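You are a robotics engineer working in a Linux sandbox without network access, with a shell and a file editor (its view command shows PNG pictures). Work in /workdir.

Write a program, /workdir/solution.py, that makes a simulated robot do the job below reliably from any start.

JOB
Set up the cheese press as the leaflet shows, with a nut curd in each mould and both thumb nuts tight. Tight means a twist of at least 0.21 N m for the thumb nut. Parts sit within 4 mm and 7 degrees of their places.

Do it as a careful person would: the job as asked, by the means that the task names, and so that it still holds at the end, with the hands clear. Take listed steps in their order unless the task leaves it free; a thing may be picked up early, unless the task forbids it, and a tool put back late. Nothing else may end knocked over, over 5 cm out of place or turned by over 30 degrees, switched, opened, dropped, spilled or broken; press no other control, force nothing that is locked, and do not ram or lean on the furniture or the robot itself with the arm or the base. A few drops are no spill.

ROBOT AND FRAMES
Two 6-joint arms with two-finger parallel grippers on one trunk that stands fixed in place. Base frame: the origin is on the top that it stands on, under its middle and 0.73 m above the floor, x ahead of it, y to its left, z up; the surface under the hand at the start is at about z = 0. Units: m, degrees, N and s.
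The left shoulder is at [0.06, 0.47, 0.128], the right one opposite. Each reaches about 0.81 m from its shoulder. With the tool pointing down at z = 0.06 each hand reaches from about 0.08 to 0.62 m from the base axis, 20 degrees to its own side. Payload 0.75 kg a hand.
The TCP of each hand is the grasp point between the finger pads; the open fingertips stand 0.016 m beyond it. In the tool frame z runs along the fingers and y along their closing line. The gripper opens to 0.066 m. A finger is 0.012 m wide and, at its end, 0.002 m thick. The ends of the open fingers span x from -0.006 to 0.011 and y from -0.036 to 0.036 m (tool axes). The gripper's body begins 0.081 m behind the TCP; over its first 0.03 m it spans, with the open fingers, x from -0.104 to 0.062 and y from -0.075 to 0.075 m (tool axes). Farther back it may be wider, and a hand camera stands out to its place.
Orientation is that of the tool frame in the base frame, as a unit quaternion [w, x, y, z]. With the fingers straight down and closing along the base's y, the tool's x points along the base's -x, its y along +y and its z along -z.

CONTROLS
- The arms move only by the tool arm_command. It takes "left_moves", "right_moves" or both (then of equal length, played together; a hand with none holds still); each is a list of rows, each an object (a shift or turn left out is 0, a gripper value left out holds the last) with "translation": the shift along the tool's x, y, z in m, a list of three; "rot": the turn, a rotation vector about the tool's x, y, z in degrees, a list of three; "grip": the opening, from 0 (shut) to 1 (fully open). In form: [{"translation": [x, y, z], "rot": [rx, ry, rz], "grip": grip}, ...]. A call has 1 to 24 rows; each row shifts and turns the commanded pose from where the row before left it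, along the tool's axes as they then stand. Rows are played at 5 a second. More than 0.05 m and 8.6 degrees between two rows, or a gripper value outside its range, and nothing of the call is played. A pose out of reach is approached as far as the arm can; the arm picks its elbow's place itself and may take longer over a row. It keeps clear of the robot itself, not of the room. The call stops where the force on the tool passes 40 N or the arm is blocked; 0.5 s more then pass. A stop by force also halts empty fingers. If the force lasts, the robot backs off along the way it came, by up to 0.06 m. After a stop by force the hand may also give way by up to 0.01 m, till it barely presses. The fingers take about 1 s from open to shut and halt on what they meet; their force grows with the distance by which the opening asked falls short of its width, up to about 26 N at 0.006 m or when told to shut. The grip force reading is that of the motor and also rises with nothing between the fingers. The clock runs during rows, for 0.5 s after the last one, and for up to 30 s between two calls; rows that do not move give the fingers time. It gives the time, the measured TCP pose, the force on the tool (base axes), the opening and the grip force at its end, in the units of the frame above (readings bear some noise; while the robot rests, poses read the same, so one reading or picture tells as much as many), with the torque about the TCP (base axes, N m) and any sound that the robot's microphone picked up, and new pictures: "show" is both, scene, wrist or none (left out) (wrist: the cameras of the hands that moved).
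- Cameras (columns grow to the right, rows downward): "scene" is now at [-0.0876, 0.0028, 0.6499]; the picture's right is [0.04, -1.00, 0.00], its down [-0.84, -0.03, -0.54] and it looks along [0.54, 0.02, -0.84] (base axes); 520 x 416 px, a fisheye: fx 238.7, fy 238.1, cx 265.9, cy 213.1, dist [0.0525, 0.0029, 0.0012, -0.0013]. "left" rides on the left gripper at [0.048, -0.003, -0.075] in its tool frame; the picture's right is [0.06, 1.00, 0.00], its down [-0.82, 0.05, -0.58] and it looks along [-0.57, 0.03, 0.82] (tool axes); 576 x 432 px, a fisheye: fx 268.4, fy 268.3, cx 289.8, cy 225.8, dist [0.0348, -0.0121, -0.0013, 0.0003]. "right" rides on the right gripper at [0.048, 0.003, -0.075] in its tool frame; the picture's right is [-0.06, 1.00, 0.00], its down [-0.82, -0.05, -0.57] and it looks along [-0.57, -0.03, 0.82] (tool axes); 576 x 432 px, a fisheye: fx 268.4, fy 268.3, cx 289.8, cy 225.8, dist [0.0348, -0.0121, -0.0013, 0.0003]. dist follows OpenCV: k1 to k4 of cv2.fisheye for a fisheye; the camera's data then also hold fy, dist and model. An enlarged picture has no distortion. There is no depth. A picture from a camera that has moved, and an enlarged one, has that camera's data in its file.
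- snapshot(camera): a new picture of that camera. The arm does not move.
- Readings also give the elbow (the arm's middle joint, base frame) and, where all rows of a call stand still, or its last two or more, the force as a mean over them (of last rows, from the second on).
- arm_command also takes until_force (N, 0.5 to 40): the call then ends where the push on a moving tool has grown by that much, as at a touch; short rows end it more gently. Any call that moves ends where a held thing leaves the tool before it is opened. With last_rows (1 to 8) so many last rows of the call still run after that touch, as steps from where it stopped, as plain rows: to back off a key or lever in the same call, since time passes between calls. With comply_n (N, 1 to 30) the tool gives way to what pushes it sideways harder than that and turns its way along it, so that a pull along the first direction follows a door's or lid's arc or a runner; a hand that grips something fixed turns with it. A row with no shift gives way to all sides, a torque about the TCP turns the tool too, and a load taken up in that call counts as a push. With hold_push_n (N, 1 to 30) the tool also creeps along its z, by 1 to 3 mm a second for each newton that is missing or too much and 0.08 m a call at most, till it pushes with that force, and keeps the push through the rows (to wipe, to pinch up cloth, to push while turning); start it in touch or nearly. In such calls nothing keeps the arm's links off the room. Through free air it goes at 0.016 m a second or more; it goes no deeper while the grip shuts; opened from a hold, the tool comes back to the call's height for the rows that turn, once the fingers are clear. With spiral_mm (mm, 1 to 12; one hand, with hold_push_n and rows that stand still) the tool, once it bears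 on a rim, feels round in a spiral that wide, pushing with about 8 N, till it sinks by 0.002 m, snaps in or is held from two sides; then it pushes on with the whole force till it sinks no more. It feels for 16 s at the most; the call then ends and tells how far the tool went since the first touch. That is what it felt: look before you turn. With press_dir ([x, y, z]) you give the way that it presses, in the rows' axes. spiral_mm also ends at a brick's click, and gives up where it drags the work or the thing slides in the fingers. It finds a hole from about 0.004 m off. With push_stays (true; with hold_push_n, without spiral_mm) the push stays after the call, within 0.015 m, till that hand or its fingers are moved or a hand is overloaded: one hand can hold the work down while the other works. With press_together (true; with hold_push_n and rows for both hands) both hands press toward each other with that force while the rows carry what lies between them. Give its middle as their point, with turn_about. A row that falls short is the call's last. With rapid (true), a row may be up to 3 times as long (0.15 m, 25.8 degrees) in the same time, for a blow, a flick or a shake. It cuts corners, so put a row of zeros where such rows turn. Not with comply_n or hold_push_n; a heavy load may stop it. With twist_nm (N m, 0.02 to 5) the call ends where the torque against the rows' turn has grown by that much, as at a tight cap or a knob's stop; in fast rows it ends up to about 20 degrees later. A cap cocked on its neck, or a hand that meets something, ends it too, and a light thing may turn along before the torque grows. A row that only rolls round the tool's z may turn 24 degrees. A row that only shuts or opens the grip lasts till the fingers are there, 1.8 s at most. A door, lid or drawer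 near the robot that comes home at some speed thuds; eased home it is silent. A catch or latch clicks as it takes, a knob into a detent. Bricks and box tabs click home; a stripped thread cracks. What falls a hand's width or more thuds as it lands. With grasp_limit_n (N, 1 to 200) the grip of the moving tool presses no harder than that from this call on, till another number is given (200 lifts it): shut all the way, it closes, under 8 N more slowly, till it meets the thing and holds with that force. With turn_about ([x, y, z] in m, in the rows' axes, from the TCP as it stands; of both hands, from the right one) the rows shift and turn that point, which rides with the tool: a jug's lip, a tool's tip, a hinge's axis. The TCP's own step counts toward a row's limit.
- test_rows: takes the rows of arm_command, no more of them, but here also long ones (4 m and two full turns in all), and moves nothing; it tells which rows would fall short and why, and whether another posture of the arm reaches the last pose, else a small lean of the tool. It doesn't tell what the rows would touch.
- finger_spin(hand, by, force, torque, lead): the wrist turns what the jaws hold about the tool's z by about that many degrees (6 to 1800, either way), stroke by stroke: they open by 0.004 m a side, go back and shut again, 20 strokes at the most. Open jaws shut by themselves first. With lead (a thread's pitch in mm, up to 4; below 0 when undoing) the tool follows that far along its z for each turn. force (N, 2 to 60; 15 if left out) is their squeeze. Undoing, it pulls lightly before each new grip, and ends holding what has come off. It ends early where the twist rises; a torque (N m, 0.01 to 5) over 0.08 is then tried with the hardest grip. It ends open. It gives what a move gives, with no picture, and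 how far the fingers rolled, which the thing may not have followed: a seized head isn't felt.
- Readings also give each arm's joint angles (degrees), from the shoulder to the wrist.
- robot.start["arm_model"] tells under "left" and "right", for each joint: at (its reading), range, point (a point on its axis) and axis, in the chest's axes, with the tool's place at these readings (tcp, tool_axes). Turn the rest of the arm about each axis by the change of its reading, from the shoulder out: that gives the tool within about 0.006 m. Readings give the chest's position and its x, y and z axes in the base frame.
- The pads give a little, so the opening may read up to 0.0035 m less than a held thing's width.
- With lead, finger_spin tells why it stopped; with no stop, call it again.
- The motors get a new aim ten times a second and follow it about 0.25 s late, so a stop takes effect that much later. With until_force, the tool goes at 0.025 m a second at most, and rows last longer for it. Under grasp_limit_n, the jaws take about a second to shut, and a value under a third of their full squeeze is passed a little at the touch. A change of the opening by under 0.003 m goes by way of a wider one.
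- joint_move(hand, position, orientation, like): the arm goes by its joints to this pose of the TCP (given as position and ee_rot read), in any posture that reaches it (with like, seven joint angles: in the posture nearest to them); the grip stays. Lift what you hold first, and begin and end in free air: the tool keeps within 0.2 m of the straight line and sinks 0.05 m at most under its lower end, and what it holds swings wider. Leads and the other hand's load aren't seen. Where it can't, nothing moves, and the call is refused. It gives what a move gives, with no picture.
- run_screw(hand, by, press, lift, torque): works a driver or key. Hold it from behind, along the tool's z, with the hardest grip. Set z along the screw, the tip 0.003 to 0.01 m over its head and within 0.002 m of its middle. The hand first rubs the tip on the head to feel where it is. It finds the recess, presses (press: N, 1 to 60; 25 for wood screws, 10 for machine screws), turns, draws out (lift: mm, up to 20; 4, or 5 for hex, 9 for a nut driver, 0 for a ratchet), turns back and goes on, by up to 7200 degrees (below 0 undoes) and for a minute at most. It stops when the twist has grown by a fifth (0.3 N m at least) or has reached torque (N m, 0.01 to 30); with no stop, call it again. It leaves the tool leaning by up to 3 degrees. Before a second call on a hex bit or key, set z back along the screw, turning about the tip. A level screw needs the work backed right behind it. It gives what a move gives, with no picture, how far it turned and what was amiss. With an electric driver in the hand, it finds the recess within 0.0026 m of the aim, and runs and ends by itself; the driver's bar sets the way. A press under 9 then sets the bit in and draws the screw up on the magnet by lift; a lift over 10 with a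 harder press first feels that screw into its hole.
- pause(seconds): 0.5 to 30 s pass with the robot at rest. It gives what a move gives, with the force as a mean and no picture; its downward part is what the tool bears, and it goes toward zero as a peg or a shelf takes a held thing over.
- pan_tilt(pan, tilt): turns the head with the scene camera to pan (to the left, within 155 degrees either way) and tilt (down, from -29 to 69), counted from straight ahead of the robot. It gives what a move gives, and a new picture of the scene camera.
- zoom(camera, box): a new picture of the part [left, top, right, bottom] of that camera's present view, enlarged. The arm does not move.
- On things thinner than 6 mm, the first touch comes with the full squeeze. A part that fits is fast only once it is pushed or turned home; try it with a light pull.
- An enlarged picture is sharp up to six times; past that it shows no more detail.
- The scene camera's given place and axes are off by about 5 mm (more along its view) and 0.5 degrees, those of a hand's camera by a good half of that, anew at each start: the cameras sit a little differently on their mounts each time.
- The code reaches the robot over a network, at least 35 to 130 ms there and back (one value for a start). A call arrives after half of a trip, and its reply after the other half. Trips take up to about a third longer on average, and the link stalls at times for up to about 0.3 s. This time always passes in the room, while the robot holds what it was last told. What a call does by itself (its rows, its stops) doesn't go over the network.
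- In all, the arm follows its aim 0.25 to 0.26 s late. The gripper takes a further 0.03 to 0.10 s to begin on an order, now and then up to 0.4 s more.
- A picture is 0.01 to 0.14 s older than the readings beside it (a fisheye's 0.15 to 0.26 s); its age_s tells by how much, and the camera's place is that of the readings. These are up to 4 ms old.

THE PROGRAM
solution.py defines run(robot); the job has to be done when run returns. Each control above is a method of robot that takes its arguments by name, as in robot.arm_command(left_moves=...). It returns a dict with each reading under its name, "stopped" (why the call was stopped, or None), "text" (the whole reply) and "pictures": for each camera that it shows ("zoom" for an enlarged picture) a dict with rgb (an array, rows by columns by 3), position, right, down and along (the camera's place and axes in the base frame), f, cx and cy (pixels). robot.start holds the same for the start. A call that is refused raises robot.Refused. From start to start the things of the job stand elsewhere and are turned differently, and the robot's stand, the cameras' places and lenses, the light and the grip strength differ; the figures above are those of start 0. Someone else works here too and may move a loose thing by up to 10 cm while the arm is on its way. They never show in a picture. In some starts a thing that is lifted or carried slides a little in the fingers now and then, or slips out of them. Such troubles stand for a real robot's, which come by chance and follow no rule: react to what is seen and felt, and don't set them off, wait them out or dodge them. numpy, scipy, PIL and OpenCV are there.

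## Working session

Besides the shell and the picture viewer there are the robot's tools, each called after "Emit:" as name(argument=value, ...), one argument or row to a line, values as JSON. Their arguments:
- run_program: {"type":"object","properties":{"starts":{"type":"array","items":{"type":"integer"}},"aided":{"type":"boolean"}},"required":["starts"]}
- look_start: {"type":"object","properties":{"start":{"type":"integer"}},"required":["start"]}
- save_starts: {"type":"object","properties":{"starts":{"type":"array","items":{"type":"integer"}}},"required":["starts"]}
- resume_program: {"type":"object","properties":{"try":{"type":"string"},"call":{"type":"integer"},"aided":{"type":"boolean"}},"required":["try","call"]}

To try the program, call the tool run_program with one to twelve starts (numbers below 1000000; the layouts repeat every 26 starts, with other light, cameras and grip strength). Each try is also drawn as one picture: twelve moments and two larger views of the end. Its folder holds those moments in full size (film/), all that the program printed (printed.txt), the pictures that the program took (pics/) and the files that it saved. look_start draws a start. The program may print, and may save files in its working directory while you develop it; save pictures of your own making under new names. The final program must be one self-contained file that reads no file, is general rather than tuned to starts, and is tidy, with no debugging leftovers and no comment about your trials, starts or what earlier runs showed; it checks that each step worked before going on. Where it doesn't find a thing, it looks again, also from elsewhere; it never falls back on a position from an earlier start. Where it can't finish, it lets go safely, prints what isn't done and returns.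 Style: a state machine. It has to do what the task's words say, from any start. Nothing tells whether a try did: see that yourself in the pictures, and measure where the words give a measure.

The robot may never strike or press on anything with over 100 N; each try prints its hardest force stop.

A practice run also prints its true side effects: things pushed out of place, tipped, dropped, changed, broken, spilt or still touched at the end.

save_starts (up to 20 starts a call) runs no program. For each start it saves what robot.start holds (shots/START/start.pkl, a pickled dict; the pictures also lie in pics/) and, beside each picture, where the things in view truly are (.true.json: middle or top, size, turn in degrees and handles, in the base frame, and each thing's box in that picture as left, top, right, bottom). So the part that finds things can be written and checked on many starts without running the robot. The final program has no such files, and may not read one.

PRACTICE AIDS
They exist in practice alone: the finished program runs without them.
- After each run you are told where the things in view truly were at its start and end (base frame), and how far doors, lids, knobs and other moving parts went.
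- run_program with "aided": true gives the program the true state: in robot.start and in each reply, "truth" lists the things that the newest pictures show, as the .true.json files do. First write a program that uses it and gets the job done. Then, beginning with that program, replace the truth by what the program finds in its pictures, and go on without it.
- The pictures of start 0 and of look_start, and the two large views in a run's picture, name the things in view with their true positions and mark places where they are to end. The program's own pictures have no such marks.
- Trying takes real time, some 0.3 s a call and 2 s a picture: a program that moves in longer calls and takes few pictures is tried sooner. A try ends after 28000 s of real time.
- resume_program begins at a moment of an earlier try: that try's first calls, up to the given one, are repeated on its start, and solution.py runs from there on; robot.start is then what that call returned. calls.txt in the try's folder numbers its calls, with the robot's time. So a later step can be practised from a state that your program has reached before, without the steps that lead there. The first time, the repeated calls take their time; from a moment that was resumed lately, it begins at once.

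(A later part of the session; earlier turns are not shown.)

Emit:
run_program(
  starts=[26005,26003,26004,26007,26009,26013,26014,26015,26016,26018,26020,26022],
)

```text
start 26005: the program ran to its end; ended at 1106 s after 810 calls; force stops 0; side effects: none; picture: runs/057_start26005/film.png
truly, at the start (base frame, m): press base middle [0.305, -0.01, 0.083], turned -90.0 degrees; drain disc middle [0.192, 0.267, 0.015], turned 69.0 degrees; drain disc middle [0.194, -0.296, 0.015], turned 54.0 degrees; cheese mould middle [0.171, 0.165, 0.031], turned -23.0 degrees; cheese mould middle [0.192, -0.069, 0.035], turned -1.0 degrees; nut curd middle [0.43, 0.163, 0.024], turned -95.0 degrees; nut curd middle [0.435, -0.368, 0.024], turned 165.0 degrees; wooden follower middle [0.352, 0.294, 0.028], turned -120.0 degrees; wooden follower middle [0.281, -0.24, 0.028], turned -75.0 degrees; press spring middle [0.258, 0.363, 0.012], turned 88.0 degrees; press spring middle [0.269, -0.296, 0.022], turned 2.0 degrees; cross bar middle [0.425, -0.01, 0.016], turned -90.0 degrees; thumb nut middle [0.506, 0.329, 0.018], turned 129.0 degrees; thumb nut middle [0.491, -0.049, 0.018], turned 52.0 degrees; green prep board middle [0.35, -0.01, 0.005], turned -90.0 degrees; leaflet middle [0.623, -0.01, 0.133], turned -90.0 degrees
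truly, at the end (base frame, m): press base middle [0.306, -0.01, 0.083], turned -90.0 degrees; cheese mould middle [0.307, 0.032, 0.051], turned 32.0 degrees; cheese mould middle [0.307, -0.052, 0.051], turned -102.0 degrees; wooden follower middle [0.308, 0.031, 0.082], turned -110.0 degrees; wooden follower middle [0.308, -0.052, 0.082], turned -76.0 degrees; press spring middle [0.305, 0.09, 0.124], turned 88.0 degrees; press spring middle [0.305, -0.109, 0.124], turned 1.0 degrees; cross bar middle [0.306, -0.01, 0.106], turned -90.0 degrees; thumb nut middle [0.307, 0.09, 0.144], turned 31.0 degrees; thumb nut middle [0.306, -0.11, 0.144], turned 147.0 degrees; cream cloth middle [0.357, 0.5, 0.009], its own corners [[0.234, 0.405, 0.001], [0.241, 0.556, 0.001], [0.479, 0.601, 0.001], [0.478, 0.44, 0.001]], 43% lying open; red cloth middle [0.34, -0.514, 0.005], its own corners [[0.475, -0.444, 0.001], [0.468, -0.589, 0.001], [0.217, -0.615, 0.001], [0.21, -0.478, 0.001]], 56% lying open; green prep board middle [0.35, -0.01, 0.005], turned -90.0 degrees
The press is set up and both thumb nuts are tight.

start 26003: the program ran to its end; ended at 1419 s after 1026 calls; force stops 0; side effects: none; picture: runs/057_start26003/film.png
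truly, at the start (base frame, m): press base middle [0.238, -0.126, 0.082], turned -170.0 degrees; drain disc middle [0.17, 0.196, 0.01], turned 22.0 degrees; drain disc middle [0.394, -0.349, 0.015], turned 82.0 degrees; cheese mould middle [0.507, 0.353, 0.031], turned -165.0 degrees; cheese mould middle [0.262, 0.021, 0.035], turned -171.0 degrees; nut curd middle [0.36, 0.223, 0.024], turned 135.0 degrees; nut curd middle [0.249, -0.387, 0.02], turned 81.0 degrees; wooden follower middle [0.394, 0.364, 0.024], turned 175.0 degrees; wooden follower middle [0.165, 0.016, 0.018], turned 149.0 degrees; press spring middle [0.171, 0.25, 0.008], turned -90.0 degrees; press spring middle [0.502, -0.08, 0.022], turned 76.0 degrees; cross bar middle [0.463, 0.083, 0.016], turned 98.0 degrees; thumb nut middle [0.286, 0.314, 0.018], turned -92.0 degrees; thumb nut middle [0.377, -0.287, 0.018], turned -122.0 degrees; green prep board middle [0.35, -0.01, 0.005], turned -90.0 degrees; leaflet middle [0.635, -0.013, 0.133], turned -90.0 degrees
truly, at the end (base frame, m): press base middle [0.238, -0.126, 0.082], turned -172.0 degrees; cheese mould middle [0.196, -0.132, 0.049], turned -152.0 degrees; cheese mould middle [0.281, -0.119, 0.05], turned -163.0 degrees; wooden follower middle [0.281, -0.119, 0.081], turned -127.0 degrees; wooden follower middle [0.195, -0.131, 0.08], turned 167.0 degrees; press spring middle [0.335, -0.112, 0.124], turned 106.0 degrees; cross bar middle [0.238, -0.126, 0.104], turned -172.0 degrees; thumb nut middle [0.336, -0.112, 0.144], turned -164.0 degrees; thumb nut middle [0.138, -0.14, 0.141], turned -56.0 degrees; cream cloth middle [0.357, 0.5, 0.009], its own corners [[0.234, 0.405, 0.001], [0.241, 0.556, 0.001], [0.479, 0.6, 0.001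], [0.478, 0.44, 0.001]], 43% lying open; red cloth middle [0.339, -0.514, 0.005], its own corners [[0.474, -0.444, 0.001], [0.467, -0.589, 0.001], [0.217, -0.615, 0.001], [0.209, -0.478, 0.001]], 56% lying open; green prep board middle [0.35, -0.01, 0.005], turned -90.0 degrees
The press is set up and both thumb nuts are tight.

start 26004: the program ran to its end; ended at 1194 s after 793 calls; force stops 0; side effects: none; picture: runs/057_start26004/film.png
truly, at the start (base frame, m): press base middle [0.305, -0.06, 0.083], turned -90.0 degrees; drain disc middle [0.204, 0.262, 0.015], turned 158.0 degrees; drain disc middle [0.271, -0.344, 0.015], turned 12.0 degrees; cheese mould middle [0.341, 0.288, 0.035], turned 168.0 degrees; cheese mould middle [0.509, -0.428, 0.03], turned -102.0 degrees; nut curd middle [0.421, 0.059, 0.024], turned 27.0 degrees; nut curd middle [0.178, -0.091, 0.021], turned -79.0 degrees; wooden follower middle [0.489, 0.228, 0.028], turned -167.0 degrees; wooden follower middle [0.191, -0.364, 0.028], turned -153.0 degrees; press spring middle [0.167, 0.027, 0.012], turned 131.0 degrees; press spring middle [0.392, -0.417, 0.022], turned -158.0 degrees; cross bar middle [0.42, -0.171, 0.016], turned -105.0 degrees; thumb nut middle [0.262, 0.106, 0.018], turned 71.0 degrees; thumb nut middle [0.242, -0.248, 0.018], turned -91.0 degrees; green prep board middle [0.35, -0.06, 0.005], turned -90.0 degrees; cream cloth middle [0.357, 0.45, 0.009], its own corners [[0.234, 0.355, 0.001], [0.241, 0.506, 0.001], [0.479, 0.55, 0.001], [0.478, 0.39, 0.001]], 43% lying open
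truly, at the end (base frame, m): press base middle [0.305, -0.06, 0.083], turned -90.0 degrees; cheese mould middle [0.305, -0.102, 0.051], turned 156.0 degrees; cheese mould middle [0.306, -0.018, 0.051], turned -165.0 degrees; wooden follower middle [0.306, -0.017, 0.082], turned -138.0 degrees; wooden follower middle [0.306, -0.102, 0.082], turned -144.0 degrees; press spring middle [0.304, 0.04, 0.124], turned 120.0 degrees; press spring middle [0.305, -0.159, 0.124], turned -168.0 degrees; cross bar middle [0.305, -0.059, 0.106], turned -90.0 degrees; thumb nut middle [0.306, 0.04, 0.144], turned -18.0 degrees; thumb nut middle [0.305, -0.16, 0.144], turned 4.0 degrees; cream cloth middle [0.357, 0.45, 0.009], its own corners [[0.234, 0.355, 0.001], [0.241, 0.506, 0.001], [0.479, 0.55, 0.001], [0.478, 0.39, 0.001]], 43% lying open; red cloth middle [0.339, -0.564, 0.005], its own corners [[0.474, -0.494, 0.001], [0.467, -0.639, 0.001], [0.217, -0.665, 0.001], [0.209, -0.528, 0.001]], 56% lying open; green prep board middle [0.35, -0.06, 0.005], turned -90.0 degrees
The press is set up and both thumb nuts are tight.

start 26007: the program ran to its end; ended at 1330 s after 960 calls; force stops 0; side effects: none; picture: runs/057_start26007/film.png
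truly, at the start (base frame, m): press base middle [0.293, -0.146, 0.083], turned 41.0 degrees; drain disc middle [0.405, 0.06, 0.015], turned 45.0 degrees; drain disc middle [0.184, -0.319, 0.013], turned -155.0 degrees; cheese mould middle [0.166, 0.056, 0.03], turned 74.0 degrees; cheese mould middle [0.375, -0.37, 0.035], turned 134.0 degrees; nut curd middle [0.523, 0.184, 0.02], turned 78.0 degrees; nut curd middle [0.176, -0.39, 0.02], turned 1.0 degrees; wooden follower middle [0.324, 0.207, 0.028], turned 22.0 degrees; wooden follower middle [0.22, -0.461, 0.028], turned 168.0 degrees; press spring middle [0.405, 0.271, 0.008], turned 2.0 degrees; press spring middle [0.482, -0.327, 0.022], turned -151.0 degrees; cross bar middle [0.477, -0.127, 0.016], turned -100.0 degrees; thumb nut middle [0.178, 0.2, 0.01], turned 25.0 degrees; thumb nut middle [0.462, -0.435, 0.018], turned 69.0 degrees; red cloth middle [0.339, -0.614, 0.005], its own corners [[0.474, -0.544, 0.001], [0.467, -0.689, 0.001], [0.217, -0.715, 0.001], [0.209, -0.578, 0.001]], 56% lying open; green prep board middle [0.35, -0.11, 0.005], turned -90.0 degrees
truly, at the end (base frame, m): press base middle [0.293, -0.145, 0.083], turned 41.0 degrees; cheese mould middle [0.261, -0.173, 0.051], turned 153.0 degrees; cheese mould middle [0.325, -0.119, 0.051], turned 114.0 degrees; wooden follower middle [0.325, -0.119, 0.082], turned 73.0 degrees; wooden follower middle [0.261, -0.172, 0.082], turned -161.0 degrees; press spring middle [0.369, -0.08, 0.124], turned -167.0 degrees; press spring middle [0.217, -0.209, 0.124], turned 168.0 degrees; cross bar middle [0.293, -0.145, 0.106], turned -139.0 degrees; thumb nut middle [0.369, -0.08, 0.144], turned 14.0 degrees; thumb nut middle [0.217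, -0.211, 0.144], turned 93.0 degrees; cream cloth middle [0.357, 0.4, 0.009], its own corners [[0.234, 0.305, 0.001], [0.241, 0.456, 0.001], [0.479, 0.5, 0.001], [0.478, 0.34, 0.001]], 43% lying open; red cloth middle [0.339, -0.614, 0.005], its own corners [[0.474, -0.544, 0.001], [0.467, -0.689, 0.001], [0.217, -0.715, 0.001], [0.209, -0.578, 0.001]], 56% lying open; green prep board middle [0.35, -0.11, 0.005], turned -90.0 degrees; leaflet middle [0.623, -0.11, 0.133], turned -90.0 degrees
Setback in reach: the right arm falls short of its aim
The press is set up and both thumb nuts are tight.

start 26009: the program ran to its end; ended at 1225 s after 887 calls; force stops 0; side effects: none; picture: runs/057_start26009/film.png
truly, at the start (base frame, m): press base middle [0.252, 0.073, 0.082], turned 173.0 degrees; drain disc middle [0.31, 0.194, 0.015], turned 124.0 degrees; drain disc middle [0.427, -0.277, 0.015], turned 89.0 degrees; cheese mould middle [0.209, 0.332, 0.035], turned -171.0 degrees; cheese mould middle [0.347, -0.346, 0.035], turned 1.0 degrees; nut curd middle [0.481, 0.348, 0.024], turned 79.0 degrees; nut curd middle [0.524, -0.354, 0.02], turned 156.0 degrees; wooden follower middle [0.443, 0.221, 0.028], turned 22.0 degrees; wooden follower middle [0.169, -0.111, 0.023], turned -2.0 degrees; press spring middle [0.536, 0.233, 0.012], turned -135.0 degrees; press spring middle [0.484, -0.022, 0.022], turned 33.0 degrees; cross bar middle [0.425, -0.01, 0.016], turned -90.0 degrees; thumb nut middle [0.163, 0.236, 0.008], turned 157.0 degrees; thumb nut middle [0.343, -0.068, 0.018], turned -24.0 degrees; green prep board middle [0.35, -0.01, 0.005], turned -90.0 degrees; leaflet middle [0.623, -0.01, 0.133], turned -90.0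 degrees
truly, at the end (base frame, m): press base middle [0.252, 0.073, 0.082], turned 173.0 degrees; cheese mould middle [0.211, 0.079, 0.049], turned -178.0 degrees; cheese mould middle [0.294, 0.068, 0.05], turned -28.0 degrees; wooden follower middle [0.211, 0.079, 0.08], turned 54.0 degrees; wooden follower middle [0.293, 0.067, 0.081], turned -40.0 degrees; press spring middle [0.153, 0.085, 0.121], turned 66.0 degrees; press spring middle [0.35, 0.06, 0.125], turned 59.0 degrees; cross bar middle [0.252, 0.072, 0.105], turned -8.0 degrees; thumb nut middle [0.152, 0.086, 0.141], turned 114.0 degrees; thumb nut middle [0.351, 0.06, 0.145], turned 90.0 degrees; red cloth middle [0.339, -0.514, 0.005], its own corners [[0.474, -0.444, 0.001], [0.467, -0.589, 0.001], [0.217, -0.615, 0.001], [0.209, -0.478, 0.001]], 56% lying open; cream cloth middle [0.357, 0.5, 0.009], its own corners [[0.234, 0.405, 0.001], [0.241, 0.556, 0.001], [0.479, 0.6, 0.001], [0.478, 0.44, 0.001]], 43% lying open; green prep board middle [0.35, -0.01, 0.005], turned -90.0 degrees
Setback in reach: the follower is no longer where it was
The press is set up and both thumb nuts are tight.

start 26013: the program ran to its end; ended at 1209 s after 855 calls; force stops 0; side effects: none; picture: runs/057_start26013/film.png
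truly, at the start (base frame, m): press base middle [0.242, -0.104, 0.083], turned -96.0 degrees; drain disc middle [0.244, 0.26, 0.015], turned 81.0 degrees; drain disc middle [0.357, -0.411, 0.015], turned 10.0 degrees; cheese mould middle [0.524, 0.215, 0.031], turned -150.0 degrees; cheese mould middle [0.221, -0.41, 0.035], turned -40.0 degrees; nut curd middle [0.252, 0.181, 0.024], turned 73.0 degrees; nut curd middle [0.343, -0.232, 0.024], turned 132.0 degrees; wooden follower middle [0.328, 0.168, 0.028], turned -173.0 degrees; wooden follower middle [0.17, -0.304, 0.026], turned 123.0 degrees; press spring middle [0.434, 0.281, 0.008], turned 6.0 degrees; press spring middle [0.455, -0.208, 0.022], turned 81.0 degrees; cross bar middle [0.417, -0.101, 0.016], turned -91.0 degrees; thumb nut middle [0.303, 0.279, 0.008], turned 96.0 degrees; thumb nut middle [0.28, -0.3, 0.018], turned -126.0 degrees; green prep board middle [0.342, -0.1, 0.005], turned -91.0 degrees; cream cloth middle [0.357, 0.4, 0.009], its own corners [[0.234, 0.305, 0.001], [0.241, 0.456, 0.001], [0.479, 0.5, 0.001], [0.478, 0.34, 0.001]], 43% lying open
truly, at the end (base frame, m): press base middle [0.241, -0.103, 0.083], turned -96.0 degrees; cheese mould middle [0.237, -0.146, 0.051], turned -169.0 degrees; cheese mould middle [0.244, -0.063, 0.051], turned -24.0 degrees; wooden follower middle [0.244, -0.064, 0.082], turned -19.0 degrees; wooden follower middle [0.237, -0.145, 0.082], turned 89.0 degrees; press spring middle [0.251, -0.005, 0.124], turned 47.0 degrees; press spring middle [0.232, -0.202, 0.124], turned 20.0 degrees; cross bar middle [0.241, -0.103, 0.106], turned -96.0 degrees; thumb nut middle [0.252, -0.004, 0.144], turned -17.0 degrees; thumb nut middle [0.231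, -0.203, 0.144], turned -33.0 degrees; cream cloth middle [0.357, 0.4, 0.009], its own corners [[0.234, 0.305, 0.001], [0.241, 0.456, 0.001], [0.479, 0.5, 0.001], [0.478, 0.34, 0.001]], 43% lying open; red cloth middle [0.339, -0.614, 0.005], its own corners [[0.474, -0.544, 0.001], [0.467, -0.689, 0.001], [0.217, -0.715, 0.001], [0.209, -0.578, 0.001]], 56% lying open; green prep board middle [0.342, -0.1, 0.005], turned -91.0 degrees; leaflet middle [0.622, -0.183, 0.133], turned -90.0 degrees
The press is set up and both thumb nuts are tight.

start 26014: the program ran to its end; ended at 1521 s after 1034 calls; force stops 0; side effects: none; picture: runs/057_start26014/film.png
truly, at the start (base frame, m): press base middle [0.164, 0.152, 0.079], turned -89.0 degrees; drain disc middle [0.206, -0.116, 0.015], turned -17.0 degrees; drain disc middle [0.301, -0.317, 0.015], turned -91.0 degrees; cheese mould middle [0.507, 0.312, 0.035], turned -137.0 degrees; cheese mould middle [0.484, -0.238, 0.035], turned 2.0 degrees; nut curd middle [0.397, 0.279, 0.024], turned -33.0 degrees; nut curd middle [0.176, -0.341, 0.02], turned 147.0 degrees; wooden follower middle [0.322, 0.262, 0.028], turned 109.0 degrees; wooden follower middle [0.267, -0.207, 0.028], turned -50.0 degrees; press spring middle [0.225, 0.318, 0.022], turned -59.0 degrees; press spring middle [0.283, -0.016, 0.022], turned 7.0 degrees; cross bar middle [0.405, 0.015, 0.016], turned -100.0 degrees; thumb nut middle [0.291, 0.36, 0.012], turned 147.0 degrees; thumb nut middle [0.507, -0.316, 0.018], turned 134.0 degrees; red cloth middle [0.339, -0.514, 0.005], its own corners [[0.474, -0.444, 0.001], [0.467, -0.589, 0.001], [0.217, -0.615, 0.001], [0.209, -0.478, 0.001]], 56% lying open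; cream cloth middle [0.357, 0.5, 0.009], its own corners [[0.234, 0.405, 0.001], [0.241, 0.556, 0.001], [0.479, 0.6, 0.001], [0.478, 0.44, 0.001]], 43% lying open
truly, at the end (base frame, m): press base middle [0.164, 0.152, 0.079], turned -89.0 degrees; cheese mould middle [0.168, 0.11, 0.047], turned -106.0 degrees; cheese mould middle [0.167, 0.192, 0.047], turned -81.0 degrees; wooden follower middle [0.161, 0.193, 0.077], turned 130.0 degrees; wooden follower middle [0.163, 0.11, 0.077], turned 170.0 degrees; press spring middle [0.155, 0.251, 0.118], turned -97.0 degrees; press spring middle [0.159, 0.052, 0.119], turned 59.0 degrees; cross bar middle [0.16, 0.151, 0.101], turned -89.0 degrees; thumb nut middle [0.153, 0.251, 0.138], turned 46.0 degrees; thumb nut middle [0.157, 0.051, 0.138], turned 149.0 degrees; cream cloth middle [0.357, 0.5, 0.009], its own corners [[0.234, 0.405, 0.001], [0.241, 0.556, 0.001], [0.479, 0.6, 0.001], [0.478, 0.44, 0.001]], 43% lying open; red cloth middle [0.339, -0.514, 0.005], its own corners [[0.474, -0.444, 0.001], [0.467, -0.589, 0.001], [0.217, -0.615, 0.001], [0.209, -0.478, 0.001]], 56% lying open; green prep board middle [0.35, -0.01, 0.005], turned -90.0 degrees
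The press is set up and both thumb nuts are tight.

start 26015: the program ran to its end; ended at 1258 s after 884 calls; force stops 0; side effects: none; picture: runs/057_start26015/film.png
truly, at the start (base frame, m): press base middle [0.305, -0.11, 0.083], turned -90.0 degrees; drain disc middle [0.514, 0.229, 0.014], turned -15.0 degrees; drain disc middle [0.451, -0.404, 0.015], turned -20.0 degrees; cheese mould middle [0.246, 0.226, 0.035], turned 53.0 degrees; cheese mould middle [0.428, -0.265, 0.035], turned 12.0 degrees; nut curd middle [0.17, -0.083, 0.019], turned 103.0 degrees; nut curd middle [0.208, -0.249, 0.024], turned -137.0 degrees; wooden follower middle [0.388, 0.205, 0.028], turned 65.0 degrees; wooden follower middle [0.306, -0.481, 0.025], turned 97.0 degrees; press spring middle [0.178, 0.056, 0.012], turned -90.0 degrees; press spring middle [0.2, -0.011, 0.022], turned -13.0 degrees; cross bar middle [0.471, -0.075, 0.016], turned 90.0 degrees; thumb nut middle [0.321, 0.246, 0.018], turned -23.0 degrees; thumb nut middle [0.31, -0.322, 0.018], turned 89.0 degrees; green prep board middle [0.35, -0.11, 0.005], turned -90.0 degrees; leaflet middle [0.623, -0.11, 0.133], turned -90.0 degrees
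truly, at the end (base frame, m): press base middle [0.303, -0.109, 0.083], turned -89.0 degrees; cheese mould middle [0.304, -0.15, 0.051], turned -6.0 degrees; cheese mould middle [0.303, -0.069, 0.051], turned -5.0 degrees; wooden follower middle [0.303, -0.069, 0.082], turned -123.0 degrees; wooden follower middle [0.305, -0.149, 0.082], turned 58.0 degrees; press spring middle [0.304, -0.208, 0.124], turned -40.0 degrees; press spring middle [0.301, -0.009, 0.124], turned -22.0 degrees; cross bar middle [0.303, -0.11, 0.106], turned 91.0 degrees; thumb nut middle [0.302, -0.009, 0.144], turned -139.0 degrees; thumb nut middle [0.305, -0.209, 0.144], turned -149.0 degrees; cream cloth middle [0.357, 0.4, 0.009], its own corners [[0.234, 0.305, 0.001], [0.241, 0.456, 0.001], [0.479, 0.5, 0.001], [0.478, 0.34, 0.001]], 43% lying open; red cloth middle [0.339, -0.614, 0.005], its own corners [[0.474, -0.544, 0.001], [0.467, -0.689, 0.001], [0.217, -0.715, 0.001], [0.209, -0.578, 0.001]], 56% lying open; green prep board middle [0.35, -0.11, 0.005], turned -90.0 degrees; leaflet middle [0.623, -0.11, 0.133], turned -90.0 degrees
The press is set up and both thumb nuts are tight.

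start 26016: the program ran to its end; ended at 1275 s after 927 calls; force stops 0; side effects: none; picture: runs/057_start26016/film.png
truly, at the start (base frame, m): press base middle [0.299, -0.111, 0.083], turned -90.0 degrees; drain disc middle [0.48, 0.239, 0.015], turned 127.0 degrees; drain disc middle [0.247, -0.465, 0.015], turned -175.0 degrees; cheese mould middle [0.376, 0.2, 0.035], turned 8.0 degrees; cheese mould middle [0.505, -0.463, 0.031], turned -156.0 degrees; nut curd middle [0.164, 0.03, 0.019], turned -67.0 degrees; nut curd middle [0.325, -0.293, 0.024], turned 79.0 degrees; wooden follower middle [0.242, 0.245, 0.028], turned -104.0 degrees; wooden follower middle [0.33, -0.482, 0.025], turned -86.0 degrees; press spring middle [0.195, -0.062, 0.022], turned -151.0 degrees; press spring middle [0.455, -0.335, 0.022], turned 179.0 degrees; cross bar middle [0.448, -0.106, 0.016], turned -68.0 degrees; thumb nut middle [0.387, 0.133, 0.018], turned 171.0 degrees; thumb nut middle [0.189, -0.162, 0.018], turned 15.0 degrees; green prep board middle [0.344, -0.111, 0.005], turned -90.0 degrees; leaflet middle [0.623, -0.11, 0.133], turned -90.0 degrees
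truly, at the end (base frame, m): press base middle [0.299, -0.111, 0.083], turned -89.0 degrees; cheese mould middle [0.299, -0.153, 0.051], turned -31.0 degrees; cheese mould middle [0.299, -0.07, 0.051], turned 124.0 degrees; wooden follower middle [0.299, -0.071, 0.082], turned 61.0 degrees; wooden follower middle [0.299, -0.154, 0.082], turned -111.0 degrees; press spring middle [0.298, -0.012, 0.124], turned -172.0 degrees; press spring middle [0.3, -0.211, 0.124], turned 160.0 degrees; cross bar middle [0.298, -0.111, 0.106], turned -89.0 degrees; thumb nut middle [0.298, -0.011, 0.144], turned 44.0 degrees; thumb nut middle [0.3, -0.211, 0.144], turned 149.0 degrees; cream cloth middle [0.357, 0.4, 0.009], its own corners [[0.234, 0.305, 0.001], [0.241, 0.456, 0.001], [0.479, 0.5, 0.001], [0.478, 0.34, 0.001]], 43% lying open; red cloth middle [0.339, -0.614, 0.005], its own corners [[0.474, -0.544, 0.001], [0.467, -0.689, 0.001], [0.217, -0.715, 0.001], [0.209, -0.578, 0.001]], 56% lying open; green prep board middle [0.345, -0.111, 0.005], turned -90.0 degrees; leaflet middle [0.623, -0.11, 0.133], turned -90.0 degrees
Setback in reach: the mould is no longer where it was
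The press is set up and both thumb nuts are tight.

start 26018: the program ran to its end; ended at 1178 s after 836 calls; force stops 0; side effects: none; picture: runs/057_start26018/film.png
truly, at the start (base frame, m): press base middle [0.296, -0.056, 0.083], turned -90.0 degrees; drain disc middle [0.331, 0.342, 0.005], turned -89.0 degrees; drain disc middle [0.216, -0.415, 0.015], turned -32.0 degrees; cheese mould middle [0.531, 0.255, 0.025], turned 114.0 degrees; cheese mould middle [0.336, -0.321, 0.035], turned 109.0 degrees; nut curd middle [0.308, 0.231, 0.024], turned -155.0 degrees; nut curd middle [0.203, -0.029, 0.024], turned -80.0 degrees; wooden follower middle [0.393, 0.248, 0.028], turned -62.0 degrees; wooden follower middle [0.453, -0.267, 0.028], turned -178.0 degrees; press spring middle [0.416, 0.081, 0.022], turned 132.0 degrees; press spring middle [0.256, -0.27, 0.022], turned 40.0 degrees; cross bar middle [0.442, -0.093, 0.016], turned -66.0 degrees; thumb nut middle [0.268, 0.323, 0.008], turned 54.0 degrees; thumb nut middle [0.351, -0.395, 0.018], turned 71.0 degrees; green prep board middle [0.341, -0.056, 0.005], turned -90.0 degrees; cream cloth middle [0.357, 0.45, 0.009], its own corners [[0.234, 0.355, 0.001], [0.241, 0.506, 0.001], [0.479, 0.551, 0.001], [0.478, 0.39, 0.001]], 43% lying open
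truly, at the end (base frame, m): press base middle [0.298, -0.056, 0.083], turned -90.0 degrees; cheese mould middle [0.299, -0.098, 0.051], turned 134.0 degrees; cheese mould middle [0.298, -0.012, 0.051], turned 95.0 degrees; wooden follower middle [0.299, -0.013, 0.082], turned -42.0 degrees; wooden follower middle [0.298, -0.098, 0.082], turned 150.0 degrees; press spring middle [0.299, 0.045, 0.124], turned 136.0 degrees; press spring middle [0.299, -0.155, 0.124], turned 59.0 degrees; cross bar middle [0.298, -0.055, 0.106], turned -90.0 degrees; thumb nut middle [0.298, 0.044, 0.144], turned -73.0 degrees; thumb nut middle [0.298, -0.156, 0.144], turned 154.0 degrees; cream cloth middle [0.357, 0.45, 0.009], its own corners [[0.234, 0.355, 0.001], [0.241, 0.506, 0.001], [0.479, 0.551, 0.001], [0.478, 0.39, 0.001]], 43% lying open; red cloth middle [0.34, -0.564, 0.005], its own corners [[0.475, -0.494, 0.001], [0.468, -0.639, 0.001], [0.217, -0.665, 0.001], [0.21, -0.528, 0.001]], 56% lying open; green prep board middle [0.341, -0.056, 0.005], turned -90.0 degrees; leaflet middle [0.622, -0.097, 0.133], turned -88.0 degrees
The press is set up and both thumb nuts are tight.

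start 26020: the program ran to its end; ended at 1275 s after 898 calls; force stops 0; side effects: none; picture: runs/057_start26020/film.png
truly, at the start (base frame, m): press base middle [0.263, -0.069, 0.082], turned 24.0 degrees; drain disc middle [0.115, 0.145, 0.005], turned -68.0 degrees; drain disc middle [0.325, -0.225, 0.015], turned 52.0 degrees; cheese mould middle [0.308, 0.251, 0.035], turned -54.0 degrees; cheese mould middle [0.44, -0.15, 0.035], turned -90.0 degrees; nut curd middle [0.201, 0.385, 0.024], turned -36.0 degrees; nut curd middle [0.308, -0.315, 0.024], turned 132.0 degrees; wooden follower middle [0.489, 0.303, 0.028], turned 44.0 degrees; wooden follower middle [0.215, -0.252, 0.028], turned -150.0 degrees; press spring middle [0.427, 0.315, 0.022], turned -19.0 degrees; press spring middle [0.169, -0.196, 0.012], turned 178.0 degrees; cross bar middle [0.425, 0.04, 0.016], turned -90.0 degrees; thumb nut middle [0.309, 0.418, 0.008], turned 58.0 degrees; thumb nut middle [0.427, -0.269, 0.018], turned -64.0 degrees; green prep board middle [0.35, 0.04, 0.005], turned -90.0 degrees; leaflet middle [0.631, 0.023, 0.133], turned -90.0 degrees
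truly, at the end (base frame, m): press base middle [0.263, -0.067, 0.082], turned 23.0 degrees; cheese mould middle [0.224, -0.082, 0.049], turned -111.0 degrees; cheese mould middle [0.301, -0.05, 0.05], turned -116.0 degrees; wooden follower middle [0.3, -0.05, 0.081], turned 91.0 degrees; wooden follower middle [0.223, -0.081, 0.08], turned -165.0 degrees; press spring middle [0.354, -0.027, 0.124], turned -2.0 degrees; press spring middle [0.17, -0.105, 0.122], turned 179.0 degrees; cross bar middle [0.262, -0.066, 0.105], turned -157.0 degrees; thumb nut middle [0.354, -0.028, 0.144], turned -98.0 degrees; thumb nut middle [0.17, -0.106, 0.142], turned -20.0 degrees; red cloth middle [0.34, -0.464, 0.005], its own corners [[0.475, -0.394, 0.001], [0.468, -0.539, 0.001], [0.217, -0.565, 0.001], [0.21, -0.428, 0.001]], 56% lying open; cream cloth middle [0.357, 0.55, 0.009], its own corners [[0.234, 0.455, 0.001], [0.241, 0.606, 0.001], [0.479, 0.651, 0.001], [0.478, 0.49, 0.001]], 43% lying open; green prep board middle [0.35, 0.04, 0.005], turned -90.0 degrees
Setback in reach: the follower is no longer where it was
The press is set up and both thumb nuts are tight.

start 26022: the program ran to its end; ended at 1427 s after 963 calls; force stops 0; side effects: none; picture: runs/057_start26022/film.png
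truly, at the start (base frame, m): press base middle [0.305, 0.04, 0.083], turned -90.0 degrees; drain disc middle [0.482, 0.374, 0.015], turned -15.0 degrees; cheese mould middle [0.337, 0.383, 0.035], turned -66.0 degrees; cheese mould middle [0.309, -0.313, 0.035], turned -170.0 degrees; nut curd middle [0.338, 0.277, 0.024], turned -156.0 degrees; nut curd middle [0.311, -0.188, 0.024], turned 81.0 degrees; wooden follower middle [0.192, 0.261, 0.028], turned 100.0 degrees; wooden follower middle [0.22, -0.282, 0.028], turned 56.0 degrees; press spring middle [0.4, 0.301, 0.022], turned 22.0 degrees; press spring middle [0.197, 0.102, 0.022], turned -150.0 degrees; cross bar middle [0.441, 0.103, 0.016], turned 75.0 degrees; thumb nut middle [0.364, 0.21, 0.018], turned 7.0 degrees; thumb nut middle [0.222, -0.082, 0.018], turned 76.0 degrees; green prep board middle [0.35, 0.04, 0.005], turned -90.0 degrees; cream cloth middle [0.357, 0.55, 0.009], its own corners [[0.234, 0.455, 0.001], [0.241, 0.606, 0.001], [0.479, 0.651, 0.001], [0.478, 0.49, 0.001]], 43% lying open; leaflet middle [0.632, 0.046, 0.133], turned -89.0 degrees
truly, at the end (base frame, m): press base middle [0.305, 0.04, 0.083], turned -90.0 degrees; cheese mould middle [0.304, -0.001, 0.051], turned -53.0 degrees; cheese mould middle [0.306, 0.082, 0.051], turned 169.0 degrees; wooden follower middle [0.306, 0.081, 0.082], turned 108.0 degrees; wooden follower middle [0.304, 0.0, 0.082], turned 51.0 degrees; press spring middle [0.304, 0.14, 0.124], turned 52.0 degrees; press spring middle [0.304, -0.059, 0.124], turned -122.0 degrees; cross bar middle [0.306, 0.039, 0.106], turned 90.0 degrees; thumb nut middle [0.306, 0.14, 0.144], turned -96.0 degrees; thumb nut middle [0.305, -0.06, 0.144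], turned -78.0 degrees; red cloth middle [0.34, -0.464, 0.005], its own corners [[0.475, -0.394, 0.001], [0.468, -0.539, 0.001], [0.217, -0.565, 0.001], [0.21, -0.428, 0.001]], 56% lying open; cream cloth middle [0.357, 0.55, 0.009], its own corners [[0.234, 0.455, 0.001], [0.241, 0.606, 0.001], [0.479, 0.651, 0.001], [0.478, 0.49, 0.001]], 43% lying open; green prep board middle [0.35, 0.04, 0.005], turned -90.0 degrees
Setback in lift: the right arm stopped in row 4 (right hand): the held thing left the tool; the commanded pose is now the measured one
Setback in carry: the right arm stopped in row 12 (right hand): the held thing left the tool; the commanded pose is now the measured one
Setback in lift: the follower has left the fingers
Setback in recover: the right arm stopped in row 1 (right hand): the held thing left the tool; the commanded pose is now the measured one
The press is set up and both thumb nuts are tight.
```

```bash
cd /workdir; ls runs/057_start26003/pics | tail -40 | tr '\n' ' '; echo; tail -22 runs/057_start26003/calls.txt | tr '\n' ';'
```

```text
894_zoom.json 894_zoom.png 899_right.json 899_right.png 901_right.json 901_right.png 903_right.json 903_right.png 905_right.json 905_right.png 907_right.json 907_right.png 935_scene.json 935_scene.png 936_zoom.json 936_zoom.png 937_zoom.json 937_zoom.png 938_zoom.json 938_zoom.png 939_zoom.json 939_zoom.png 940_zoom.json 940_zoom.png 941_zoom.json 941_zoom.png 942_zoom.json 942_zoom.png 943_zoom.json 943_zoom.png 947_right.json 947_right.png 949_right.json 949_right.png 951_right.json 951_right.png 953_right.json 953_right.png 955_right.json 955_right.png 
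1005 1397.9 s arm_command;1006 1398.9 s arm_command;1007 1399.9 s arm_command;1008 1400.9 s arm_command;1009 1401.9 s arm_command;1010 1403.0 s arm_command;1011 1404.0 s arm_command;1012 1406.2 s arm_command;1013 1407.2 s arm_command;1014 1408.8 s arm_command;1015 1414.4 s arm_command;1016 1415.2 s arm_command;1017 1416.5 s arm_command;1018 1417.6 s pan_tilt;1019 1417.8 s zoom;1020 1417.9 s zoom;1021 1418.0 s zoom;1022 1418.1 s zoom;1023 1418.2 s zoom;1024 1418.3 s zoom;1025 1418.4 s zoom;1026 1418.5 s zoom;
```

View /workdir/runs/057_start26003/film.png

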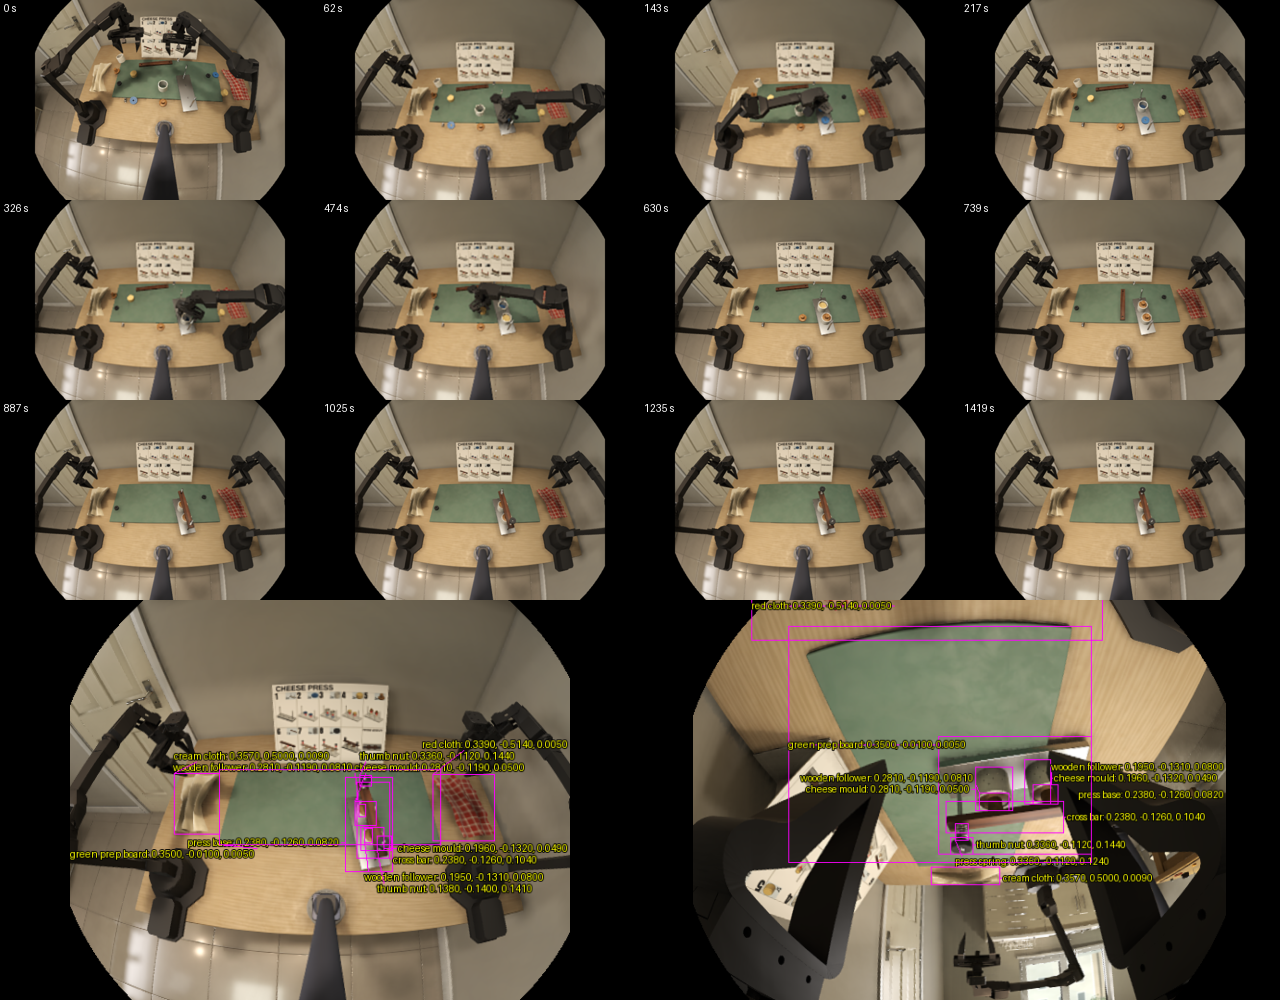

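View /workdir/runs/057_start26022/film.png

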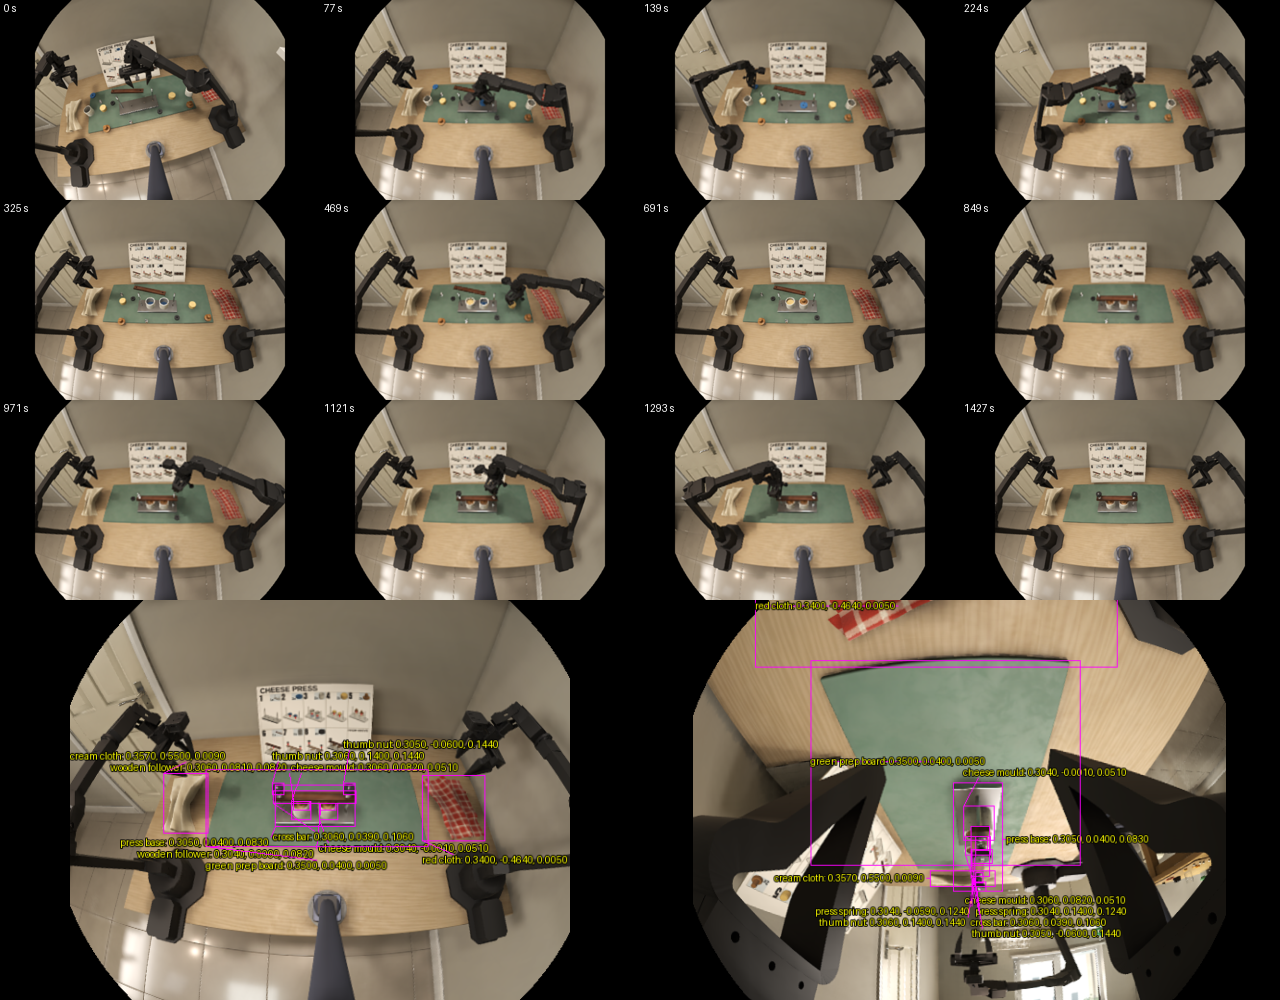

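```bash
cd /workdir; python3 - <<'EOF'
import glob,json,cv2,numpy as np,os
fs=sorted([f for f in glob.glob('runs/057_start26003/pics/*.png') if 'right' in f or 'left' in f],key=lambda f:int(os.path.basename(f).split('_')[0]))
fs=[f for f in fs if int(os.path.basename(f).split('_')[0])>790]
pick=fs[::max(1,len(fs)//12)][:12]
ims=[]
for f in pick:
    im=cv2.imread(f); cv2.putText(im,os.path.basename(f),(5,20),0,.6,(0,255,255),2); ims.append(cv2.resize(im,(480,360)))
while len(ims)<12: ims.append(ims[0]*0)
cv2.imwrite('/tmp/chk26003.png',np.vstack([np.hstack(ims[i:i+4]) for i in (0,4,8)]))
EOF
cmp solution.py /tmp/solution_v57.py && cmp solution.py runs/057_start26003/solution.py && echo same; grep -n "open(\|pickle\|truth\|imwrite\|print(" solution.py
```

```text
same
1557:                print(f"Setback in {state.__name__}: {setback}")
1823:        print("Not done: " + "; ".join(undone) if undone else "The press is set up and both thumb nuts are tight.")
```

View /tmp/chk26003.png

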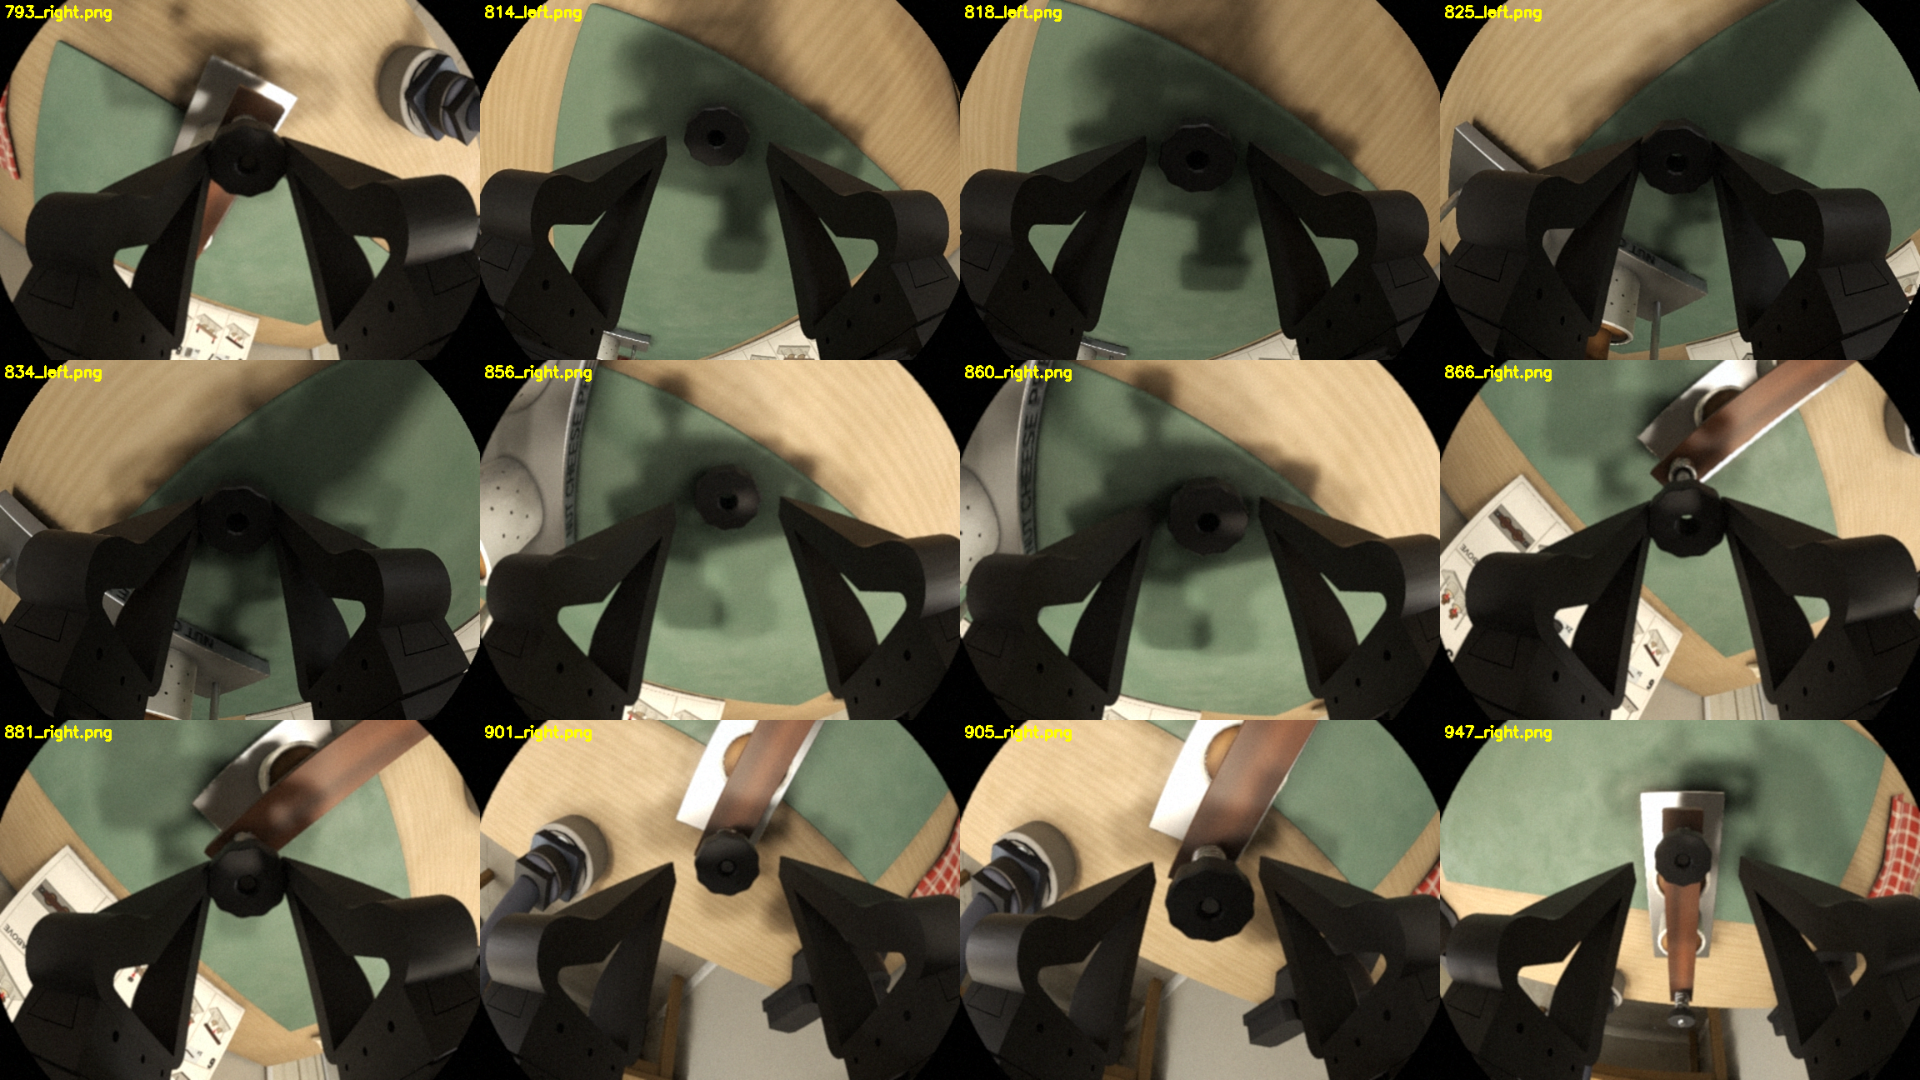

